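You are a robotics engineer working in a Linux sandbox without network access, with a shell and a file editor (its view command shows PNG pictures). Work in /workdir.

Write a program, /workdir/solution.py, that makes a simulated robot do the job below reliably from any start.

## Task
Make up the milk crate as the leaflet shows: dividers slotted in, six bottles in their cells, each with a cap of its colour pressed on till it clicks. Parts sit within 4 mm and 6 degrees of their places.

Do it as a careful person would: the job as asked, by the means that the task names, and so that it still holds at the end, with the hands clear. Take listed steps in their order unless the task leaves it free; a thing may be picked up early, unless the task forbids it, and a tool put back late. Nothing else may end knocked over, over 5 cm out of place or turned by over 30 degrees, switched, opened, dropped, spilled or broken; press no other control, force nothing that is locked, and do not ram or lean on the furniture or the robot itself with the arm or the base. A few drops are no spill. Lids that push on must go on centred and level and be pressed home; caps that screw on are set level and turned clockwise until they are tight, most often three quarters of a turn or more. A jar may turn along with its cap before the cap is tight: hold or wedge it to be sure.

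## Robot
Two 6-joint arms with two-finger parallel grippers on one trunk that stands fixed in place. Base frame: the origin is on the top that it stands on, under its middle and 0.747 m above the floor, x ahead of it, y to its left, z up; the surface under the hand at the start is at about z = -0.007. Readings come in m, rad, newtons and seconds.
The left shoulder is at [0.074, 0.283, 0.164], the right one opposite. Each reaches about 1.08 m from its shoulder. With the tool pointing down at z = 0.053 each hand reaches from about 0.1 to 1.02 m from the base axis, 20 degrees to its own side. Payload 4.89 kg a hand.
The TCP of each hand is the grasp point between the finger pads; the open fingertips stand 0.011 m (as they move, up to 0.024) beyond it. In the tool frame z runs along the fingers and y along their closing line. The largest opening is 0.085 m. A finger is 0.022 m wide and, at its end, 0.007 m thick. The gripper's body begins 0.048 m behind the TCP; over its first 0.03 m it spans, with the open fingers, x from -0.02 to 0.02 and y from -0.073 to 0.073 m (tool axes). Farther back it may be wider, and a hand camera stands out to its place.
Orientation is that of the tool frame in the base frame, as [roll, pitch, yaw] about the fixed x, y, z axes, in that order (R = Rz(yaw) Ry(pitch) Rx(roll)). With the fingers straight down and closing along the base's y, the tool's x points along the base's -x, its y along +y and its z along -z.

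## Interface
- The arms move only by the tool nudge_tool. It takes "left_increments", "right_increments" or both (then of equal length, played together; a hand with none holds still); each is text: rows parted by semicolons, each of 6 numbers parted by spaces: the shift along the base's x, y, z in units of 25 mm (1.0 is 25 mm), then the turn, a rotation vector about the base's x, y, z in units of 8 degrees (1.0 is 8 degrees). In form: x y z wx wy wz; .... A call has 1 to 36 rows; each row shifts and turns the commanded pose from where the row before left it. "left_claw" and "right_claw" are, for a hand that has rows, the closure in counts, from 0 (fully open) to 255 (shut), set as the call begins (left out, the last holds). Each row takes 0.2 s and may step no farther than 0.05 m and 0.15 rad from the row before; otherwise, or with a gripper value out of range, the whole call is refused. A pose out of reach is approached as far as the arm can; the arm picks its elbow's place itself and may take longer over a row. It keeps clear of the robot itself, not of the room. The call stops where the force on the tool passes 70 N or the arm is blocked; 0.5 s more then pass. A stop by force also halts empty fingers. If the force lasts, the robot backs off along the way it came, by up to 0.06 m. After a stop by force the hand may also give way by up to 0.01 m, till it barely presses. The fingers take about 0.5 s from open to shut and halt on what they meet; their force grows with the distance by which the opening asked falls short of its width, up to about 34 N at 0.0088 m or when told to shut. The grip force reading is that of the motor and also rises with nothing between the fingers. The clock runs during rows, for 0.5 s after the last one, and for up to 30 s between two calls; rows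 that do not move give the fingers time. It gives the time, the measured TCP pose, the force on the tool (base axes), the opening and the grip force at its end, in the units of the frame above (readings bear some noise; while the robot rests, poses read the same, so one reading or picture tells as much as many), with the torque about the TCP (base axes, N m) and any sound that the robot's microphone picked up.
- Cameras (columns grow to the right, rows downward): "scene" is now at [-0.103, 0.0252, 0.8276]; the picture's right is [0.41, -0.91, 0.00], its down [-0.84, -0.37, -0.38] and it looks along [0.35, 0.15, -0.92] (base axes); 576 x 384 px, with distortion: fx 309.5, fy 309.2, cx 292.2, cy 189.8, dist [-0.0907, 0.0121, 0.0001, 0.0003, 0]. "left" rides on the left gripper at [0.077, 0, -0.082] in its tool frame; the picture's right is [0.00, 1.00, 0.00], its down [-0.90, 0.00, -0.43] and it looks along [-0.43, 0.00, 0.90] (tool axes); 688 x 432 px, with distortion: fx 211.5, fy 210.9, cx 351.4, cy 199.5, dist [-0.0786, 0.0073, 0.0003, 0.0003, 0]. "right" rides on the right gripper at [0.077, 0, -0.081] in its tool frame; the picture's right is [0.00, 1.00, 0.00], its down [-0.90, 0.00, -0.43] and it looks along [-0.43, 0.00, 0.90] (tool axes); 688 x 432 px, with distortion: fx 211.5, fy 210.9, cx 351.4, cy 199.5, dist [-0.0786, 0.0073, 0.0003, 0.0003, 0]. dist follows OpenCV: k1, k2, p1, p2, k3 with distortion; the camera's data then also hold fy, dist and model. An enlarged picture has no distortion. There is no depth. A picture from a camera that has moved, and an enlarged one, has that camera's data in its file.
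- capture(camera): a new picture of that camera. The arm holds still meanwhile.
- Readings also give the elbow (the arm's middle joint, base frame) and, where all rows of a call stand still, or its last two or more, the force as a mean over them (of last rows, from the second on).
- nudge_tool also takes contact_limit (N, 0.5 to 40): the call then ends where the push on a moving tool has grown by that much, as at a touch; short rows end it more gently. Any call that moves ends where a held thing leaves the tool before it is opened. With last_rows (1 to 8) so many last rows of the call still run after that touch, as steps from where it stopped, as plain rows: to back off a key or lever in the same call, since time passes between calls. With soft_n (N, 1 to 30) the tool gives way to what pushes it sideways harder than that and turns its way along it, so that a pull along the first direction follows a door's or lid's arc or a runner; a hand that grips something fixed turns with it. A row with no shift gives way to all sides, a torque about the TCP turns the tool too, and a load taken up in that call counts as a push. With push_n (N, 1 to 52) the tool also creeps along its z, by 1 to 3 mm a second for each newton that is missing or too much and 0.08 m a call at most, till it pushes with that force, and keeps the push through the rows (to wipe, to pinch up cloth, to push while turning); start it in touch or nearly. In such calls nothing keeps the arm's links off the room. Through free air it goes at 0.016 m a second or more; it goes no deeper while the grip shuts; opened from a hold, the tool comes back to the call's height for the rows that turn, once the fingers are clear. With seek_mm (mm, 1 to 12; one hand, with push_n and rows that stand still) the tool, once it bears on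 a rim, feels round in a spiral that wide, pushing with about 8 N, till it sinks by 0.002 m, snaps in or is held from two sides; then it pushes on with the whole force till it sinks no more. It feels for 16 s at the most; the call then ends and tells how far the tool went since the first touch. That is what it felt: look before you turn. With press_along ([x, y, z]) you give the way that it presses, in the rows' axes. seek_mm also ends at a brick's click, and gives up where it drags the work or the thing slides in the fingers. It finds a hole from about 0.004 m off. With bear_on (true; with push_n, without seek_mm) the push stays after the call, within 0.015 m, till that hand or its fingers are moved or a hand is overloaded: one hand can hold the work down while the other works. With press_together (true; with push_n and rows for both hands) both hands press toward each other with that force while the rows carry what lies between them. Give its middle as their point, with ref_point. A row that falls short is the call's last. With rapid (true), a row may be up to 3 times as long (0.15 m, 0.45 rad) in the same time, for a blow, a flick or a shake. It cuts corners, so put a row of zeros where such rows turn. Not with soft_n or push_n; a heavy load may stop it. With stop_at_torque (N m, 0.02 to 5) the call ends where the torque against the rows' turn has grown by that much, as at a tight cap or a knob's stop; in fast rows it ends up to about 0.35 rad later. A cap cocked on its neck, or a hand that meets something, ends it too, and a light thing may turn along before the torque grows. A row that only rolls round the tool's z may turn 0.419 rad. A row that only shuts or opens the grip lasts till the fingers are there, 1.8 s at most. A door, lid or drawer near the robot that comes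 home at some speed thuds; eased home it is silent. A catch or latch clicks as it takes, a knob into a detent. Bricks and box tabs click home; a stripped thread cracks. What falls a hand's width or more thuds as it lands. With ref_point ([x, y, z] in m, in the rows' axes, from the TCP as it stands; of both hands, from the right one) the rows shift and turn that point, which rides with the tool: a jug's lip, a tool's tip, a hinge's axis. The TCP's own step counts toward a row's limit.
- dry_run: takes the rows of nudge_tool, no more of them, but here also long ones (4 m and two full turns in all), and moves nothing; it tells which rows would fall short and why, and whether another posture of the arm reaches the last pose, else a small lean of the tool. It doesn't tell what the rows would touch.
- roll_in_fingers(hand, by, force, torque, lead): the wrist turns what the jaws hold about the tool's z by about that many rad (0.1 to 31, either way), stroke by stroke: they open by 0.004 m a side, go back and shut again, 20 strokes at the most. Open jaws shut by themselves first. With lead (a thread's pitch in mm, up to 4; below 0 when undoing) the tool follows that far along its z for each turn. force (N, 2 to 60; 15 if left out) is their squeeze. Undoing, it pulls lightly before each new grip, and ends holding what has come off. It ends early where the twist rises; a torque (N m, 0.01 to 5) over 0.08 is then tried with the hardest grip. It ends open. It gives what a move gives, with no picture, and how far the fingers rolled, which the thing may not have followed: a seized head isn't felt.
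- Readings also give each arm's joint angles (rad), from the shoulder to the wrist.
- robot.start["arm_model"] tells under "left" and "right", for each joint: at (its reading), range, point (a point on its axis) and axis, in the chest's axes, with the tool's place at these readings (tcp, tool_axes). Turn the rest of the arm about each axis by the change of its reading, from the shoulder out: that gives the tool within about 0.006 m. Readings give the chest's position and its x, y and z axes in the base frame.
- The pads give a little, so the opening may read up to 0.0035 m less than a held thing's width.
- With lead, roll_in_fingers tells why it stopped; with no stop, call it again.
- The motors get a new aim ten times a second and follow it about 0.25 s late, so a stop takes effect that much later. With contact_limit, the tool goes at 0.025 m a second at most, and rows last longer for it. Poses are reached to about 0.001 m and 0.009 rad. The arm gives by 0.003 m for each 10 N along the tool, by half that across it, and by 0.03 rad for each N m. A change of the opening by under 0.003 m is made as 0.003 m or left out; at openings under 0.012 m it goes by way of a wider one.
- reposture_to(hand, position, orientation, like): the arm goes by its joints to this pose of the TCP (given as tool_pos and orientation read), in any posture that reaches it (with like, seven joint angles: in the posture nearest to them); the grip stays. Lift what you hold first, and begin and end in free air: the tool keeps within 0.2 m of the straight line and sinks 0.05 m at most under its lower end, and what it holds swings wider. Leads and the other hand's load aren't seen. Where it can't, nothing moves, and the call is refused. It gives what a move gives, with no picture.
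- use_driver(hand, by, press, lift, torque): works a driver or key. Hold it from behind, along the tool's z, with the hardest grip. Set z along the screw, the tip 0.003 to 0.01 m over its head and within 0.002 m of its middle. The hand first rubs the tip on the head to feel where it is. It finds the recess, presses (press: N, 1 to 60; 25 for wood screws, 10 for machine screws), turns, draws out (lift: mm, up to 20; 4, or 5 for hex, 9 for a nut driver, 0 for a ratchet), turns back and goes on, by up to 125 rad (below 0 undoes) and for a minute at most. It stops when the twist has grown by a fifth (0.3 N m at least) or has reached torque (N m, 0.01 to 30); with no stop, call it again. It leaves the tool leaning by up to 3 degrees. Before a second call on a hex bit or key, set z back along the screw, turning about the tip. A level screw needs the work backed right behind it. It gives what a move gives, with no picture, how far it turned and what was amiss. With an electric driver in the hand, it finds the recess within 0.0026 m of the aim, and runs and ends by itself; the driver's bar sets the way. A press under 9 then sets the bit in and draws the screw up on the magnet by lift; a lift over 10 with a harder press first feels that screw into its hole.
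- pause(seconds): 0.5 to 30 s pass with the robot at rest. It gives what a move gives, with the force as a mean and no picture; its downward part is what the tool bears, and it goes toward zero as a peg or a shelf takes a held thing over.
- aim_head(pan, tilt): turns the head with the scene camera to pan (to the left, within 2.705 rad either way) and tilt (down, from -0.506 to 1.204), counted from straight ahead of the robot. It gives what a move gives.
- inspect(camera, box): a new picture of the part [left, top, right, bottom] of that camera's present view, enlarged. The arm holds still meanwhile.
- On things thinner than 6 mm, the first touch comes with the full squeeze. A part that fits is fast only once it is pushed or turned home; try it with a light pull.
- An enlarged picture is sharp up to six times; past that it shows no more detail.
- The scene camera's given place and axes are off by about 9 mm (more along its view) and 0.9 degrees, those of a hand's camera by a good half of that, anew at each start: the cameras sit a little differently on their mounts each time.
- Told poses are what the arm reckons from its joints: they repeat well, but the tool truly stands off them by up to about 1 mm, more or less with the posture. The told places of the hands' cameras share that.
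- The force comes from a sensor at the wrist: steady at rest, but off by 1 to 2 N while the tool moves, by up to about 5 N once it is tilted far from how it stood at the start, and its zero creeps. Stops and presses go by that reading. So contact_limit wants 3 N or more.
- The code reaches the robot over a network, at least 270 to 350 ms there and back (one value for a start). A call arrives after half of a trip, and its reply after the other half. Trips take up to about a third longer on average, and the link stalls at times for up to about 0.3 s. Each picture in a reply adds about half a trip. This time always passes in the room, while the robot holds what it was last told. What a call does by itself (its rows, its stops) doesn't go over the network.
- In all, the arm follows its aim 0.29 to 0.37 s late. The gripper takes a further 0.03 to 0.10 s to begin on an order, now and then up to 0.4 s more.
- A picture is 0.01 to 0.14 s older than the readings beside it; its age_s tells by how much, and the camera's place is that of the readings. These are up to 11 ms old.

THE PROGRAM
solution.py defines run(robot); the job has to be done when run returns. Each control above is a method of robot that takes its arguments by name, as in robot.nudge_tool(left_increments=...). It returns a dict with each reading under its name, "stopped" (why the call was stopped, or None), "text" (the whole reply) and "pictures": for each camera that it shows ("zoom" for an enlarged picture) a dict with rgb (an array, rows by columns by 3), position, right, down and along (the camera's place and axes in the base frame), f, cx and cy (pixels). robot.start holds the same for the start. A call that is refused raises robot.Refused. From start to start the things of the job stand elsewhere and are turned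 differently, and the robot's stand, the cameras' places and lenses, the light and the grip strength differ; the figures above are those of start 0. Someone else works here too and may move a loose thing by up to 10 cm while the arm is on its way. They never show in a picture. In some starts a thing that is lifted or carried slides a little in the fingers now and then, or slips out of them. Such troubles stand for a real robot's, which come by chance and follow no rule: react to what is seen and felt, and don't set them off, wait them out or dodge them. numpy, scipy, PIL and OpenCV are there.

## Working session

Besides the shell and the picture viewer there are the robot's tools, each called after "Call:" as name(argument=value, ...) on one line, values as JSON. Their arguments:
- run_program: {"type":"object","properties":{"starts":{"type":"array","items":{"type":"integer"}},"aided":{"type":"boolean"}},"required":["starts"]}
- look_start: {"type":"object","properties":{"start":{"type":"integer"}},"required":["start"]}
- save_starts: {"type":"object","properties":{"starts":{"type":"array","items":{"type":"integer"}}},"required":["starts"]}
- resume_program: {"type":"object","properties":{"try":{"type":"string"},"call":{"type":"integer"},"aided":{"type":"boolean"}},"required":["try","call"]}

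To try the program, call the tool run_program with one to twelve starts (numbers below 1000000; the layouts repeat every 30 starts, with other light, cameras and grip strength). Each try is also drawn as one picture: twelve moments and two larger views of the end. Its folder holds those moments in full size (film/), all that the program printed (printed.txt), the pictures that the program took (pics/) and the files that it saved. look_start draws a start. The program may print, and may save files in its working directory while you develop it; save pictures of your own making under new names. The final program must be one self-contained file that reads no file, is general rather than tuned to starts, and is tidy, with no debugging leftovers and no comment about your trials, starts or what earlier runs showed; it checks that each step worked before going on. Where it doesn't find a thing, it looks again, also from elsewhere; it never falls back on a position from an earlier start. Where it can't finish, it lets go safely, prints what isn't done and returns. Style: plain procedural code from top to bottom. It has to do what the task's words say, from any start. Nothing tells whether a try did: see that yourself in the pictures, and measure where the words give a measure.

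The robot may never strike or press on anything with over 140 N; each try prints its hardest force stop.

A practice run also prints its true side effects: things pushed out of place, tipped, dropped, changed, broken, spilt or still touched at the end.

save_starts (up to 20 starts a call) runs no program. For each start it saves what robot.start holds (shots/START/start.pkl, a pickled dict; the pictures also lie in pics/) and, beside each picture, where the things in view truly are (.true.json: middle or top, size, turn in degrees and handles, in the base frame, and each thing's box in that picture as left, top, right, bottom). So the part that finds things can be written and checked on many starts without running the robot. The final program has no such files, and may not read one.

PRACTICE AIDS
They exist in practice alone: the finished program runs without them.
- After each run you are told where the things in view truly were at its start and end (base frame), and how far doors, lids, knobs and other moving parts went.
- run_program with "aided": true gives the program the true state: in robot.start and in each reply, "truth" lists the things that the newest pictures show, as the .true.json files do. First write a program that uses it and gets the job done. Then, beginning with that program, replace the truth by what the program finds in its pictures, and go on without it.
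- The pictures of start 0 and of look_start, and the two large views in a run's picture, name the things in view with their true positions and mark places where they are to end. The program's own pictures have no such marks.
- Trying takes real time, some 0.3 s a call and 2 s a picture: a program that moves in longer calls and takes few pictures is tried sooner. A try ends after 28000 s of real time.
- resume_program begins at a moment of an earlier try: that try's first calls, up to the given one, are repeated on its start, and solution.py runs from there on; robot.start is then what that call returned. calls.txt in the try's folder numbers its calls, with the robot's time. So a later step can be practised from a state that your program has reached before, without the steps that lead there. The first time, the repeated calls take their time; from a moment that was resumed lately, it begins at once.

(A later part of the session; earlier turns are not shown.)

Call:
run_program(starts=[12,13,14,15,16,17,19,20,21,22,23,24], aided=true)

```text
start 12: the program ran to its end; ended at 77 s after 48 calls; force stops 0; side effects: none; picture: runs/009_start12/film.png
truly, at the start (base frame, m): milk crate middle [0.305, -0.029, 0.03], turned -88.0 degrees; long divider middle [0.478, -0.295, 0.042], turned -87.0 degrees; short divider middle [0.388, -0.3, 0.042], turned -87.0 degrees; short divider middle [0.433, -0.298, 0.042], turned -87.0 degrees; whole milk bottle middle [0.456, 0.248, 0.07], turned -88.0 degrees; whole milk bottle middle [0.163, 0.185, 0.07], turned 125.0 degrees; semi-skimmed milk bottle middle [0.224, 0.421, 0.025], turned -56.0 degrees; semi-skimmed milk bottle middle [0.332, 0.319, 0.07], turned 65.0 degrees; skimmed milk bottle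 middle [0.178, -0.054, 0.07], turned -113.0 degrees; skimmed milk bottle middle [0.359, 0.218, 0.07], turned -46.0 degrees; blue bottle cap middle [0.422, 0.116, 0.004], turned 0.0 degrees; blue bottle cap middle [0.37, -0.172, 0.004], turned -174.0 degrees; green bottle cap middle [0.235, -0.272, 0.004], turned -32.0 degrees; red bottle cap middle [0.114, 0.044, 0.004], turned -131.0 degrees; red bottle cap middle [0.34, -0.449, 0.004], turned -18.0 degrees; divider rack middle [0.433, -0.298, 0.009], turned -87.0 degrees
truly, at the end (base frame, m): milk crate middle [0.305, -0.029, 0.03], turned -88.0 degrees; long divider middle [0.478, -0.295, 0.042], turned -87.0 degrees; short divider middle [0.388, -0.3, 0.042], turned -87.0 degrees; short divider middle [0.433, -0.298, 0.042], turned -87.0 degrees; whole milk bottle middle [0.456, 0.248, 0.07], turned -88.0 degrees; whole milk bottle middle [0.163, 0.185, 0.07], turned 125.0 degrees; semi-skimmed milk bottle middle [0.224, 0.421, 0.025], turned -56.0 degrees; semi-skimmed milk bottle middle [0.332, 0.319, 0.07], turned 65.0 degrees; skimmed milk bottle middle [0.178, -0.054, 0.07], turned -113.0 degrees; skimmed milk bottle middle [0.359, 0.218, 0.07], turned -46.0 degrees; blue bottle cap middle [0.422, 0.116, 0.004], turned 0.0 degrees; blue bottle cap middle [0.37, -0.172, 0.004], turned -174.0 degrees; green bottle cap middle [0.496, -0.439, 0.004], turned 55.0 degrees; green bottle cap middle [0.235, -0.272, 0.004], turned -32.0 degrees; red bottle cap middle [0.114, 0.044, 0.004], turned -131.0 degrees; red bottle cap middle [0.34, -0.449, 0.004], turned -18.0 degrees

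start 13: the program ran to its end; ended at 48 s after 30 calls; force stops 0; side effects: none; picture: runs/009_start13/film.png
truly, at the start (base frame, m): milk crate middle [0.368, -0.003, 0.031], turned 28.0 degrees; long divider middle [0.503, -0.199, 0.043], turned -72.0 degrees; short divider middle [0.418, -0.227, 0.043], turned -72.0 degrees; short divider middle [0.461, -0.213, 0.043], turned -72.0 degrees; whole milk bottle middle [-0.007, 0.189, 0.071], turned -155.0 degrees; whole milk bottle middle [0.184, -0.072, 0.071], turned -98.0 degrees; semi-skimmed milk bottle middle [0.198, 0.31, 0.071], turned 115.0 degrees; semi-skimmed milk bottle middle [0.456, 0.316, 0.071], turned 30.0 degrees; skimmed milk bottle middle [0.258, 0.186, 0.071], turned 155.0 degrees; skimmed milk bottle middle [0.362, 0.169, 0.071], turned -28.0 degrees; blue bottle cap middle [0.079, -0.222, 0.005], turned 69.0 degrees; blue bottle cap middle [0.313, -0.28, 0.005], turned -55.0 degrees; green bottle cap middle [0.237, -0.212, 0.005], turned 74.0 degrees; red bottle cap middle [0.187, 0.121, 0.005], turned 163.0 degrees; red bottle cap middle [0.482, -0.379, 0.005], turned -18.0 degrees; leaflet middle [0.627, 0.034, 0.131], turned -76.0 degrees
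truly, at the end (base frame, m): milk crate middle [0.368, -0.003, 0.031], turned 28.0 degrees; long divider middle [0.503, -0.199, 0.043], turned -72.0 degrees; short divider middle [0.418, -0.227, 0.043], turned -72.0 degrees; short divider middle [0.461, -0.213, 0.043], turned -72.0 degrees; whole milk bottle middle [-0.007, 0.189, 0.071], turned -155.0 degrees; whole milk bottle middle [0.184, -0.072, 0.071], turned -98.0 degrees; semi-skimmed milk bottle middle [0.198, 0.31, 0.071], turned 115.0 degrees; semi-skimmed milk bottle middle [0.456, 0.316, 0.071], turned 30.0 degrees; skimmed milk bottle middle [0.258, 0.186, 0.071], turned 155.0 degrees; skimmed milk bottle middle [0.362, 0.169, 0.071], turned -28.0 degrees; blue bottle cap middle [0.079, -0.222, 0.005], turned 69.0 degrees; blue bottle cap middle [0.313, -0.28, 0.005], turned -55.0 degrees; green bottle cap middle [0.237, -0.212, 0.005], turned 74.0 degrees; green bottle cap middle [0.169, -0.38, 0.005], turned 119.0 degrees; red bottle cap middle [0.187, 0.121, 0.005], turned 163.0 degrees; red bottle cap middle [0.482, -0.379, 0.005], turned -18.0 degrees

start 14: the program ran to its end; ended at 79 s after 48 calls; force stops 0; side effects: none; picture: runs/009_start14/film.png
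truly, at the start (base frame, m): milk crate middle [0.327, 0.053, 0.023], turned -100.0 degrees; long divider middle [0.411, -0.205, 0.035], turned -119.0 degrees; short divider middle [0.332, -0.162, 0.035], turned -119.0 degrees; short divider middle [0.372, -0.184, 0.035], turned -119.0 degrees; whole milk bottle middle [0.156, 0.276, 0.063], turned 129.0 degrees; whole milk bottle middle [0.579, 0.308, 0.063], turned 112.0 degrees; semi-skimmed milk bottle middle [0.243, 0.354, 0.063], turned 10.0 degrees; semi-skimmed milk bottle middle [0.439, 0.499, 0.063], turned -43.0 degrees; skimmed milk bottle middle [0.304, 0.494, 0.063], turned 138.0 degrees; skimmed milk bottle middle [0.417, 0.273, 0.063], turned 127.0 degrees; blue bottle cap middle [0.418, -0.349, -0.003], turned -43.0 degrees; blue bottle cap middle [0.437, -0.011, -0.003], turned -157.0 degrees; green bottle cap middle [0.162, -0.22, -0.003], turned 63.0 degrees; green bottle cap middle [0.163, -0.301, -0.003], turned 2.0 degrees; red bottle cap middle [0.18, 0.1, -0.003], turned -48.0 degrees; red bottle cap middle [0.235, -0.088, -0.003], turned -174.0 degrees
truly, at the end (base frame, m): milk crate middle [0.327, 0.053, 0.023], turned -100.0 degrees; long divider middle [0.411, -0.205, 0.035], turned -119.0 degrees; short divider middle [0.332, -0.162, 0.035], turned -119.0 degrees; short divider middle [0.372, -0.184, 0.035], turned -119.0 degrees; whole milk bottle middle [0.156, 0.276, 0.063], turned 129.0 degrees; whole milk bottle middle [0.579, 0.308, 0.063], turned 112.0 degrees; semi-skimmed milk bottle middle [0.243, 0.354, 0.063], turned 10.0 degrees; semi-skimmed milk bottle middle [0.439, 0.499, 0.063], turned -43.0 degrees; skimmed milk bottle middle [0.304, 0.494, 0.063], turned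 138.0 degrees; skimmed milk bottle middle [0.417, 0.273, 0.063], turned 127.0 degrees; blue bottle cap middle [0.418, -0.349, -0.003], turned -43.0 degrees; blue bottle cap middle [0.437, -0.011, -0.003], turned -157.0 degrees; green bottle cap middle [0.162, -0.22, -0.003], turned 63.0 degrees; green bottle cap middle [0.163, -0.301, -0.003], turned 2.0 degrees; red bottle cap middle [0.18, 0.1, -0.003], turned -48.0 degrees; red bottle cap middle [0.235, -0.088, -0.003], turned -174.0 degrees

start 15: the program ran to its end; ended at 76 s after 47 calls; force stops 0; side effects: none; picture: runs/009_start15/film.png
truly, at the start (base frame, m): milk crate middle [0.328, 0.096, 0.026], turned -48.0 degrees; long divider middle [0.461, -0.131, 0.038], turned -76.0 degrees; short divider middle [0.374, -0.153, 0.038], turned -76.0 degrees; short divider middle [0.418, -0.142, 0.038], turned -76.0 degrees; whole milk bottle middle [0.147, 0.094, 0.066], turned -52.0 degrees; whole milk bottle middle [0.327, 0.326, 0.066], turned -167.0 degrees; semi-skimmed milk bottle middle [0.211, 0.439, 0.066], turned 133.0 degrees; semi-skimmed milk bottle middle [0.189, 0.331, 0.066], turned -12.0 degrees; skimmed milk bottle middle [-0.001, 0.085, 0.02], turned 121.0 degrees; skimmed milk bottle middle [0.309, 0.443, 0.066], turned -114.0 degrees; blue bottle cap middle [0.285, -0.102, 0.0], turned 62.0 degrees; blue bottle cap middle [0.216, -0.223, 0.0], turned -137.0 degrees; green bottle cap middle [0.312, -0.221, 0.0], turned -66.0 degrees; green bottle cap middle [0.125, -0.147, 0.0], turned -126.0 degrees; red bottle cap middle [0.109, -0.028, 0.0], turned 11.0 degrees; red bottle cap middle [0.333, -0.317, 0.0], turned -137.0 degrees
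truly, at the end (base frame, m): milk crate middle [0.328, 0.096, 0.026], turned -48.0 degrees; long divider middle [0.461, -0.131, 0.038], turned -76.0 degrees; short divider middle [0.374, -0.153, 0.038], turned -76.0 degrees; short divider middle [0.418, -0.142, 0.038], turned -76.0 degrees; whole milk bottle middle [0.147, 0.094, 0.066], turned -52.0 degrees; whole milk bottle middle [0.327, 0.326, 0.066], turned -167.0 degrees; semi-skimmed milk bottle middle [0.211, 0.439, 0.066], turned 133.0 degrees; semi-skimmed milk bottle middle [0.189, 0.331, 0.066], turned -12.0 degrees; skimmed milk bottle middle [-0.001, 0.084, 0.02], turned 120.0 degrees; skimmed milk bottle middle [0.309, 0.443, 0.066], turned -114.0 degrees; blue bottle cap middle [0.285, -0.102, 0.0], turned 62.0 degrees; blue bottle cap middle [0.216, -0.223, 0.0], turned -137.0 degrees; green bottle cap middle [0.312, -0.221, 0.0], turned -66.0 degrees; green bottle cap middle [0.125, -0.147, 0.0], turned -126.0 degrees; red bottle cap middle [0.109, -0.028, 0.0], turned 11.0 degrees; red bottle cap middle [0.333, -0.317, 0.0], turned -137.0 degrees

start 16: the program ran to its end; ended at 79 s after 48 calls; force stops 0; side effects: none; picture: runs/009_start16/film.png
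truly, at the start (base frame, m): milk crate middle [0.324, -0.145, 0.028], turned -173.0 degrees; long divider middle [0.431, -0.332, 0.04], turned -83.0 degrees; short divider middle [0.342, -0.343, 0.04], turned -83.0 degrees; short divider middle [0.386, -0.337, 0.04], turned -83.0 degrees; whole milk bottle middle [0.35, 0.005, 0.068], turned -69.0 degrees; whole milk bottle middle [0.218, 0.337, 0.068], turned 87.0 degrees; semi-skimmed milk bottle middle [0.248, 0.149, 0.068], turned -92.0 degrees; semi-skimmed milk bottle middle [0.354, 0.164, 0.068], turned 161.0 degrees; skimmed milk bottle middle [0.032, 0.154, 0.068], turned 101.0 degrees; skimmed milk bottle middle [0.224, 0.045, 0.068], turned 84.0 degrees; blue bottle cap middle [0.085, -0.089, 0.002], turned 51.0 degrees; blue bottle cap middle [0.223, -0.295, 0.002], turned -13.0 degrees; green bottle cap middle [0.371, -0.471, 0.002], turned 30.0 degrees; green bottle cap middle [0.075, -0.305, 0.002], turned 63.0 degrees; red bottle cap middle [0.269, -0.399, 0.002], turned -6.0 degrees; red bottle cap middle [0.086, -0.195, 0.002], turned 13.0 degrees
truly, at the end (base frame, m): milk crate middle [0.324, -0.145, 0.028], turned -173.0 degrees; long divider middle [0.431, -0.332, 0.04], turned -83.0 degrees; short divider middle [0.342, -0.343, 0.04], turned -83.0 degrees; short divider middle [0.386, -0.337, 0.04], turned -83.0 degrees; whole milk bottle middle [0.35, 0.005, 0.068], turned -69.0 degrees; whole milk bottle middle [0.218, 0.337, 0.068], turned 87.0 degrees; semi-skimmed milk bottle middle [0.248, 0.149, 0.068], turned -92.0 degrees; semi-skimmed milk bottle middle [0.354, 0.164, 0.068], turned 161.0 degrees; skimmed milk bottle middle [0.032, 0.154, 0.068], turned 101.0 degrees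; skimmed milk bottle middle [0.224, 0.045, 0.068], turned 84.0 degrees; blue bottle cap middle [0.085, -0.089, 0.002], turned 51.0 degrees; blue bottle cap middle [0.223, -0.295, 0.002], turned -13.0 degrees; green bottle cap middle [0.371, -0.471, 0.002], turned 30.0 degrees; green bottle cap middle [0.075, -0.305, 0.002], turned 63.0 degrees; red bottle cap middle [0.269, -0.399, 0.002], turned -6.0 degrees; red bottle cap middle [0.086, -0.195, 0.002], turned 13.0 degrees

start 17: the program ran to its end; ended at 78 s after 47 calls; force stops 0; side effects: none; picture: runs/009_start17/film.png
truly, at the start (base frame, m): milk crate middle [0.322, 0.034, 0.033], turned -93.0 degrees; long divider middle [0.453, -0.21, 0.045], turned -97.0 degrees; short divider middle [0.363, -0.199, 0.045], turned -97.0 degrees; short divider middle [0.408, -0.205, 0.045], turned -97.0 degrees; whole milk bottle middle [0.534, 0.222, 0.073], turned -171.0 degrees; whole milk bottle middle [0.132, 0.209, 0.073], turned -24.0 degrees; semi-skimmed milk bottle middle [0.473, 0.388, 0.073], turned 141.0 degrees; semi-skimmed milk bottle middle [0.28, 0.283, 0.073], turned 83.0 degrees; skimmed milk bottle middle [0.219, 0.507, 0.073], turned -153.0 degrees; skimmed milk bottle middle [0.403, 0.189, 0.073], turned -160.0 degrees; blue bottle cap middle [0.445, 0.051, 0.007], turned 51.0 degrees; blue bottle cap middle [0.217, -0.213, 0.007], turned 43.0 degrees; green bottle cap middle [0.137, -0.04, 0.007], turned -83.0 degrees; green bottle cap middle [0.304, -0.332, 0.007], turned 156.0 degrees; red bottle cap middle [0.163, 0.085, 0.007], turned 31.0 degrees; red bottle cap middle [0.296, -0.132, 0.007], turned -46.0 degrees
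truly, at the end (base frame, m): milk crate middle [0.322, 0.034, 0.033], turned -93.0 degrees; long divider middle [0.453, -0.21, 0.045], turned -97.0 degrees; short divider middle [0.363, -0.199, 0.045], turned -97.0 degrees; short divider middle [0.408, -0.205, 0.045], turned -97.0 degrees; whole milk bottle middle [0.534, 0.222, 0.073], turned -171.0 degrees; whole milk bottle middle [0.132, 0.209, 0.073], turned -24.0 degrees; semi-skimmed milk bottle middle [0.473, 0.388, 0.073], turned 141.0 degrees; semi-skimmed milk bottle middle [0.28, 0.283, 0.073], turned 83.0 degrees; skimmed milk bottle middle [0.219, 0.507, 0.073], turned -153.0 degrees; skimmed milk bottle middle [0.403, 0.189, 0.073], turned -160.0 degrees; blue bottle cap middle [0.445, 0.051, 0.007], turned 51.0 degrees; blue bottle cap middle [0.217, -0.213, 0.007], turned 43.0 degrees; green bottle cap middle [0.137, -0.04, 0.007], turned -83.0 degrees; green bottle cap middle [0.304, -0.332, 0.007], turned 156.0 degrees; red bottle cap middle [0.163, 0.085, 0.007], turned 31.0 degrees; red bottle cap middle [0.296, -0.132, 0.007], turned -46.0 degrees

start 19: the program ran to its end; ended at 84 s after 50 calls; force stops 0; side effects: none; picture: runs/009_start19/film.png
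truly, at the start (base frame, m): milk crate middle [0.285, -0.018, 0.024], turned -99.0 degrees; long divider middle [0.411, -0.228, 0.036], turned -90.0 degrees; short divider middle [0.321, -0.229, 0.036], turned -90.0 degrees; short divider middle [0.366, -0.228, 0.036], turned -90.0 degrees; whole milk bottle middle [0.378, 0.325, 0.064], turned -54.0 degrees; whole milk bottle middle [0.157, 0.06, 0.064], turned 146.0 degrees; semi-skimmed milk bottle middle [0.23, 0.223, 0.064], turned 30.0 degrees; semi-skimmed milk bottle middle [0.392, 0.451, 0.064], turned -80.0 degrees; skimmed milk bottle middle [0.331, 0.187, 0.064], turned 18.0 degrees; skimmed milk bottle middle [0.209, 0.392, 0.064], turned -88.0 degrees; blue bottle cap middle [0.406, 0.034, -0.002], turned 174.0 degrees; blue bottle cap middle [0.121, -0.033, -0.002], turned -6.0 degrees; green bottle cap middle [0.277, -0.444, -0.002], turned -144.0 degrees; green bottle cap middle [0.395, -0.393, -0.002], turned -6.0 degrees; red bottle cap middle [0.161, -0.212, -0.002], turned -144.0 degrees; red bottle cap middle [0.247, -0.291, -0.002], turned -124.0 degrees
truly, at the end (base frame, m): milk crate middle [0.285, -0.018, 0.024], turned -99.0 degrees; long divider middle [0.411, -0.228, 0.036], turned -90.0 degrees; short divider middle [0.321, -0.229, 0.036], turned -90.0 degrees; short divider middle [0.366, -0.228, 0.036], turned -90.0 degrees; whole milk bottle middle [0.378, 0.325, 0.064], turned -54.0 degrees; whole milk bottle middle [0.157, 0.06, 0.064], turned 146.0 degrees; semi-skimmed milk bottle middle [0.23, 0.223, 0.064], turned 30.0 degrees; semi-skimmed milk bottle middle [0.392, 0.451, 0.064], turned -80.0 degrees; skimmed milk bottle middle [0.331, 0.187, 0.064], turned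 18.0 degrees; skimmed milk bottle middle [0.209, 0.392, 0.064], turned -88.0 degrees; blue bottle cap middle [0.406, 0.034, -0.002], turned 174.0 degrees; blue bottle cap middle [0.121, -0.033, -0.002], turned -6.0 degrees; green bottle cap middle [0.277, -0.444, -0.002], turned -144.0 degrees; green bottle cap middle [0.395, -0.393, -0.002], turned -6.0 degrees; red bottle cap middle [0.161, -0.212, -0.002], turned -144.0 degrees; red bottle cap middle [0.247, -0.291, -0.002], turned -124.0 degrees

start 20: the program ran to its end; ended at 78 s after 48 calls; force stops 0; side effects: none; picture: runs/009_start20/film.png
truly, at the start (base frame, m): milk crate middle [0.297, 0.033, 0.026], turned -2.0 degrees; long divider middle [0.395, -0.235, 0.038], turned -91.0 degrees; short divider middle [0.305, -0.234, 0.038], turned -91.0 degrees; short divider middle [0.35, -0.235, 0.038], turned -91.0 degrees; whole milk bottle middle [0.239, 0.226, 0.066], turned -30.0 degrees; whole milk bottle middle [0.265, 0.325, 0.066], turned 95.0 degrees; semi-skimmed milk bottle middle [0.142, 0.197, 0.066], turned -48.0 degrees; semi-skimmed milk bottle middle [0.392, 0.392, 0.066], turned -106.0 degrees; skimmed milk bottle middle [0.53, 0.257, 0.066], turned 41.0 degrees; skimmed milk bottle middle [0.432, 0.168, 0.066], turned -127.0 degrees; blue bottle cap middle [0.215, -0.083, 0.0], turned 54.0 degrees; blue bottle cap middle [0.212, -0.195, 0.0], turned -81.0 degrees; green bottle cap middle [0.503, -0.403, 0.0], turned 175.0 degrees; green bottle cap middle [0.402, -0.402, 0.0], turned 144.0 degrees; red bottle cap middle [0.447, -0.062, 0.0], turned 151.0 degrees; red bottle cap middle [0.333, -0.101, 0.0], turned 38.0 degrees
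truly, at the end (base frame, m): milk crate middle [0.297, 0.033, 0.026], turned -2.0 degrees; long divider middle [0.395, -0.235, 0.038], turned -91.0 degrees; short divider middle [0.305, -0.234, 0.038], turned -91.0 degrees; short divider middle [0.35, -0.235, 0.038], turned -91.0 degrees; whole milk bottle middle [0.239, 0.226, 0.066], turned -30.0 degrees; whole milk bottle middle [0.265, 0.325, 0.066], turned 95.0 degrees; semi-skimmed milk bottle middle [0.142, 0.197, 0.066], turned -48.0 degrees; semi-skimmed milk bottle middle [0.392, 0.392, 0.066], turned -106.0 degrees; skimmed milk bottle middle [0.53, 0.257, 0.066], turned 41.0 degrees; skimmed milk bottle middle [0.432, 0.168, 0.066], turned -127.0 degrees; blue bottle cap middle [0.215, -0.083, 0.0], turned 54.0 degrees; blue bottle cap middle [0.212, -0.195, 0.0], turned -81.0 degrees; green bottle cap middle [0.503, -0.403, 0.0], turned 175.0 degrees; green bottle cap middle [0.402, -0.402, 0.0], turned 144.0 degrees; red bottle cap middle [0.447, -0.062, 0.0], turned 151.0 degrees; red bottle cap middle [0.333, -0.101, 0.0], turned 38.0 degrees

start 21: the program ran to its end; ended at 48 s after 30 calls; force stops 0; side effects: none; picture: runs/009_start21/film.png
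truly, at the start (base frame, m): milk crate middle [0.29, 0.092, 0.032], turned -81.0 degrees; long divider middle [0.427, -0.16, 0.044], turned -76.0 degrees; short divider middle [0.339, -0.182, 0.044], turned -76.0 degrees; short divider middle [0.383, -0.171, 0.044], turned -76.0 degrees; whole milk bottle middle [0.154, 0.005, 0.072], turned 173.0 degrees; whole milk bottle middle [-0.044, 0.268, 0.072], turned 115.0 degrees; semi-skimmed milk bottle middle [0.225, 0.367, 0.072], turned 102.0 degrees; skimmed milk bottle middle [0.073, 0.085, 0.072], turned 133.0 degrees; skimmed milk bottle middle [0.215, 0.289, 0.072], turned 97.0 degrees; blue bottle cap middle [0.446, -0.299, 0.006], turned 78.0 degrees; green bottle cap middle [0.325, -0.065, 0.006], turned -25.0 degrees; green bottle cap middle [0.25, -0.319, 0.006], turned 82.0 degrees; red bottle cap middle [0.24, -0.08, 0.006], turned -127.0 degrees; red bottle cap middle [0.09, -0.143, 0.006], turned -127.0 degrees; leaflet middle [0.573, 0.065, 0.132], turned -77.0 degrees; leaflet middle [0.822, 0.403, 0.132], turned 101.0 degrees
truly, at the end (base frame, m): milk crate middle [0.29, 0.092, 0.032], turned -81.0 degrees; long divider middle [0.427, -0.16, 0.044], turned -76.0 degrees; short divider middle [0.339, -0.182, 0.044], turned -76.0 degrees; short divider middle [0.383, -0.171, 0.044], turned -76.0 degrees; whole milk bottle middle [0.154, 0.005, 0.072], turned 173.0 degrees; whole milk bottle middle [-0.044, 0.268, 0.072], turned 115.0 degrees; semi-skimmed milk bottle middle [0.225, 0.367, 0.072], turned 102.0 degrees; semi-skimmed milk bottle middle [0.187, 0.487, 0.072], turned 163.0 degrees; skimmed milk bottle middle [0.073, 0.085, 0.072], turned 133.0 degrees; skimmed milk bottle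 middle [0.215, 0.289, 0.072], turned 97.0 degrees; blue bottle cap middle [0.304, -0.454, 0.006], turned 99.0 degrees; blue bottle cap middle [0.446, -0.299, 0.006], turned 78.0 degrees; green bottle cap middle [0.325, -0.065, 0.006], turned -25.0 degrees; green bottle cap middle [0.25, -0.319, 0.006], turned 82.0 degrees; red bottle cap middle [0.24, -0.08, 0.006], turned -127.0 degrees; red bottle cap middle [0.09, -0.143, 0.006], turned -127.0 degrees

start 22: the program ran to its end; ended at 80 s after 45 calls; force stops 0; side effects: none; picture: runs/009_start22/film.png
truly, at the start (base frame, m): milk crate middle [0.396, 0.17, 0.027], turned -177.0 degrees; long divider middle [0.426, -0.164, 0.039], turned -106.0 degrees; short divider middle [0.339, -0.139, 0.039], turned -106.0 degrees; short divider middle [0.382, -0.151, 0.039], turned -106.0 degrees; whole milk bottle middle [0.141, 0.028, 0.067], turned -99.0 degrees; semi-skimmed milk bottle middle [0.198, 0.574, 0.067], turned 115.0 degrees; semi-skimmed milk bottle middle [0.468, 0.344, 0.067], turned 149.0 degrees; skimmed milk bottle middle [0.325, 0.349, 0.067], turned -137.0 degrees; skimmed milk bottle middle [0.458, 0.029, 0.067], turned 63.0 degrees; blue bottle cap middle [0.097, -0.167, 0.001], turned 143.0 degrees; blue bottle cap middle [0.367, 0.047, 0.001], turned 69.0 degrees; green bottle cap middle [0.222, -0.268, 0.001], turned -57.0 degrees; green bottle cap middle [0.238, 0.069, 0.001], turned -157.0 degrees; red bottle cap middle [0.186, 0.182, 0.001], turned 7.0 degrees; red bottle cap middle [0.348, -0.027, 0.001], turned 74.0 degrees; leaflet middle [0.615, 0.075, 0.127], turned -89.0 degrees
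truly, at the end (base frame, m): milk crate middle [0.396, 0.17, 0.027], turned -177.0 degrees; long divider middle [0.426, -0.164, 0.039], turned -106.0 degrees; short divider middle [0.339, -0.139, 0.039], turned -106.0 degrees; short divider middle [0.382, -0.151, 0.039], turned -106.0 degrees; whole milk bottle middle [0.242, 0.446, 0.067], turned 72.0 degrees; whole milk bottle middle [0.141, 0.028, 0.067], turned -99.0 degrees; semi-skimmed milk bottle middle [0.198, 0.574, 0.067], turned 115.0 degrees; semi-skimmed milk bottle middle [0.468, 0.344, 0.067], turned 149.0 degrees; skimmed milk bottle middle [0.325, 0.349, 0.067], turned -137.0 degrees; skimmed milk bottle middle [0.458, 0.029, 0.067], turned 63.0 degrees; blue bottle cap middle [0.097, -0.167, 0.001], turned 143.0 degrees; blue bottle cap middle [0.367, 0.047, 0.001], turned 69.0 degrees; green bottle cap middle [0.222, -0.268, 0.001], turned -57.0 degrees; green bottle cap middle [0.238, 0.069, 0.001], turned -157.0 degrees; red bottle cap middle [0.186, 0.182, 0.001], turned 7.0 degrees; red bottle cap middle [0.348, -0.027, 0.001], turned 74.0 degrees

start 23: the program ran to its end; ended at 84 s after 48 calls; force stops 0; side effects: none; picture: runs/009_start23/film.png
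truly, at the start (base frame, m): milk crate middle [0.394, -0.035, 0.031], turned 97.0 degrees; long divider middle [0.46, -0.296, 0.043], turned -100.0 degrees; short divider middle [0.371, -0.281, 0.043], turned -100.0 degrees; short divider middle [0.416, -0.289, 0.043], turned -100.0 degrees; whole milk bottle middle [0.541, 0.322, 0.071], turned 89.0 degrees; whole milk bottle middle [0.219, 0.22, 0.071], turned -133.0 degrees; semi-skimmed milk bottle middle [0.325, 0.431, 0.071], turned 46.0 degrees; semi-skimmed milk bottle middle [0.477, 0.174, 0.071], turned 23.0 degrees; skimmed milk bottle middle [0.388, 0.152, 0.071], turned -172.0 degrees; skimmed milk bottle middle [0.261, 0.339, 0.071], turned 108.0 degrees; blue bottle cap middle [0.236, -0.103, 0.005], turned -171.0 degrees; blue bottle cap middle [0.148, -0.016, 0.005], turned -54.0 degrees; green bottle cap middle [0.164, -0.338, 0.005], turned -4.0 degrees; green bottle cap middle [0.065, -0.148, 0.005], turned -119.0 degrees; red bottle cap middle [0.241, 0.049, 0.005], turned -17.0 degrees; red bottle cap middle [0.171, -0.229, 0.005], turned -180.0 degrees
truly, at the end (base frame, m): milk crate middle [0.394, -0.035, 0.031], turned 97.0 degrees; long divider middle [0.46, -0.296, 0.043], turned -100.0 degrees; short divider middle [0.371, -0.281, 0.043], turned -100.0 degrees; short divider middle [0.416, -0.289, 0.043], turned -100.0 degrees; whole milk bottle middle [0.541, 0.322, 0.071], turned 89.0 degrees; whole milk bottle middle [0.219, 0.22, 0.071], turned -133.0 degrees; semi-skimmed milk bottle middle [0.325, 0.431, 0.071], turned 46.0 degrees; semi-skimmed milk bottle middle [0.477, 0.174, 0.071], turned 23.0 degrees; skimmed milk bottle middle [0.388, 0.152, 0.071], turned -172.0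 degrees; skimmed milk bottle middle [0.261, 0.339, 0.071], turned 108.0 degrees; blue bottle cap middle [0.236, -0.103, 0.005], turned -171.0 degrees; blue bottle cap middle [0.148, -0.016, 0.005], turned -54.0 degrees; green bottle cap middle [0.164, -0.338, 0.005], turned -4.0 degrees; green bottle cap middle [0.065, -0.148, 0.005], turned -119.0 degrees; red bottle cap middle [0.241, 0.049, 0.005], turned -17.0 degrees; red bottle cap middle [0.171, -0.229, 0.005], turned -180.0 degrees

start 24: the program ran to its end; ended at 78 s after 46 calls; force stops 0; side effects: none; picture: runs/009_start24/film.png
truly, at the start (base frame, m): milk crate middle [0.385, 0.083, 0.027], turned -94.0 degrees; long divider middle [0.33, -0.179, 0.039], turned -101.0 degrees; short divider middle [0.242, -0.162, 0.039], turned -101.0 degrees; short divider middle [0.286, -0.17, 0.039], turned -101.0 degrees; whole milk bottle middle [0.25, 0.429, 0.067], turned 18.0 degrees; whole milk bottle middle [0.212, 0.14, 0.067], turned -169.0 degrees; semi-skimmed milk bottle middle [0.285, 0.514, 0.067], turned -89.0 degrees; semi-skimmed milk bottle middle [0.415, 0.418, 0.067], turned 15.0 degrees; skimmed milk bottle middle [0.17, 0.241, 0.067], turned 169.0 degrees; skimmed milk bottle middle [0.32, 0.286, 0.067], turned 167.0 degrees; blue bottle cap middle [0.009, -0.297, 0.001], turned 131.0 degrees; blue bottle cap middle [0.269, -0.057, 0.001], turned -70.0 degrees; green bottle cap middle [0.107, 0.072, 0.001], turned -50.0 degrees; green bottle cap middle [0.081, -0.076, 0.001], turned 83.0 degrees; red bottle cap middle [0.071, -0.218, 0.001], turned 1.0 degrees; red bottle cap middle [0.207, 0.001, 0.001], turned -25.0 degrees
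truly, at the end (base frame, m): milk crate middle [0.385, 0.083, 0.027], turned -94.0 degrees; long divider middle [0.33, -0.179, 0.039], turned -101.0 degrees; short divider middle [0.242, -0.162, 0.039], turned -101.0 degrees; short divider middle [0.286, -0.17, 0.039], turned -101.0 degrees; whole milk bottle middle [0.25, 0.429, 0.067], turned 18.0 degrees; whole milk bottle middle [0.212, 0.14, 0.067], turned -169.0 degrees; semi-skimmed milk bottle middle [0.285, 0.514, 0.067], turned -89.0 degrees; semi-skimmed milk bottle middle [0.415, 0.418, 0.067], turned 15.0 degrees; skimmed milk bottle middle [0.17, 0.241, 0.067], turned 169.0 degrees; skimmed milk bottle middle [0.32, 0.286, 0.067], turned 167.0 degrees; blue bottle cap middle [0.009, -0.297, 0.001], turned 131.0 degrees; blue bottle cap middle [0.269, -0.057, 0.001], turned -70.0 degrees; green bottle cap middle [0.107, 0.072, 0.001], turned -50.0 degrees; green bottle cap middle [0.081, -0.076, 0.001], turned 83.0 degrees; red bottle cap middle [0.071, -0.218, 0.001], turned 1.0 degrees; red bottle cap middle [0.207, 0.001, 0.001], turned -25.0 degrees
```

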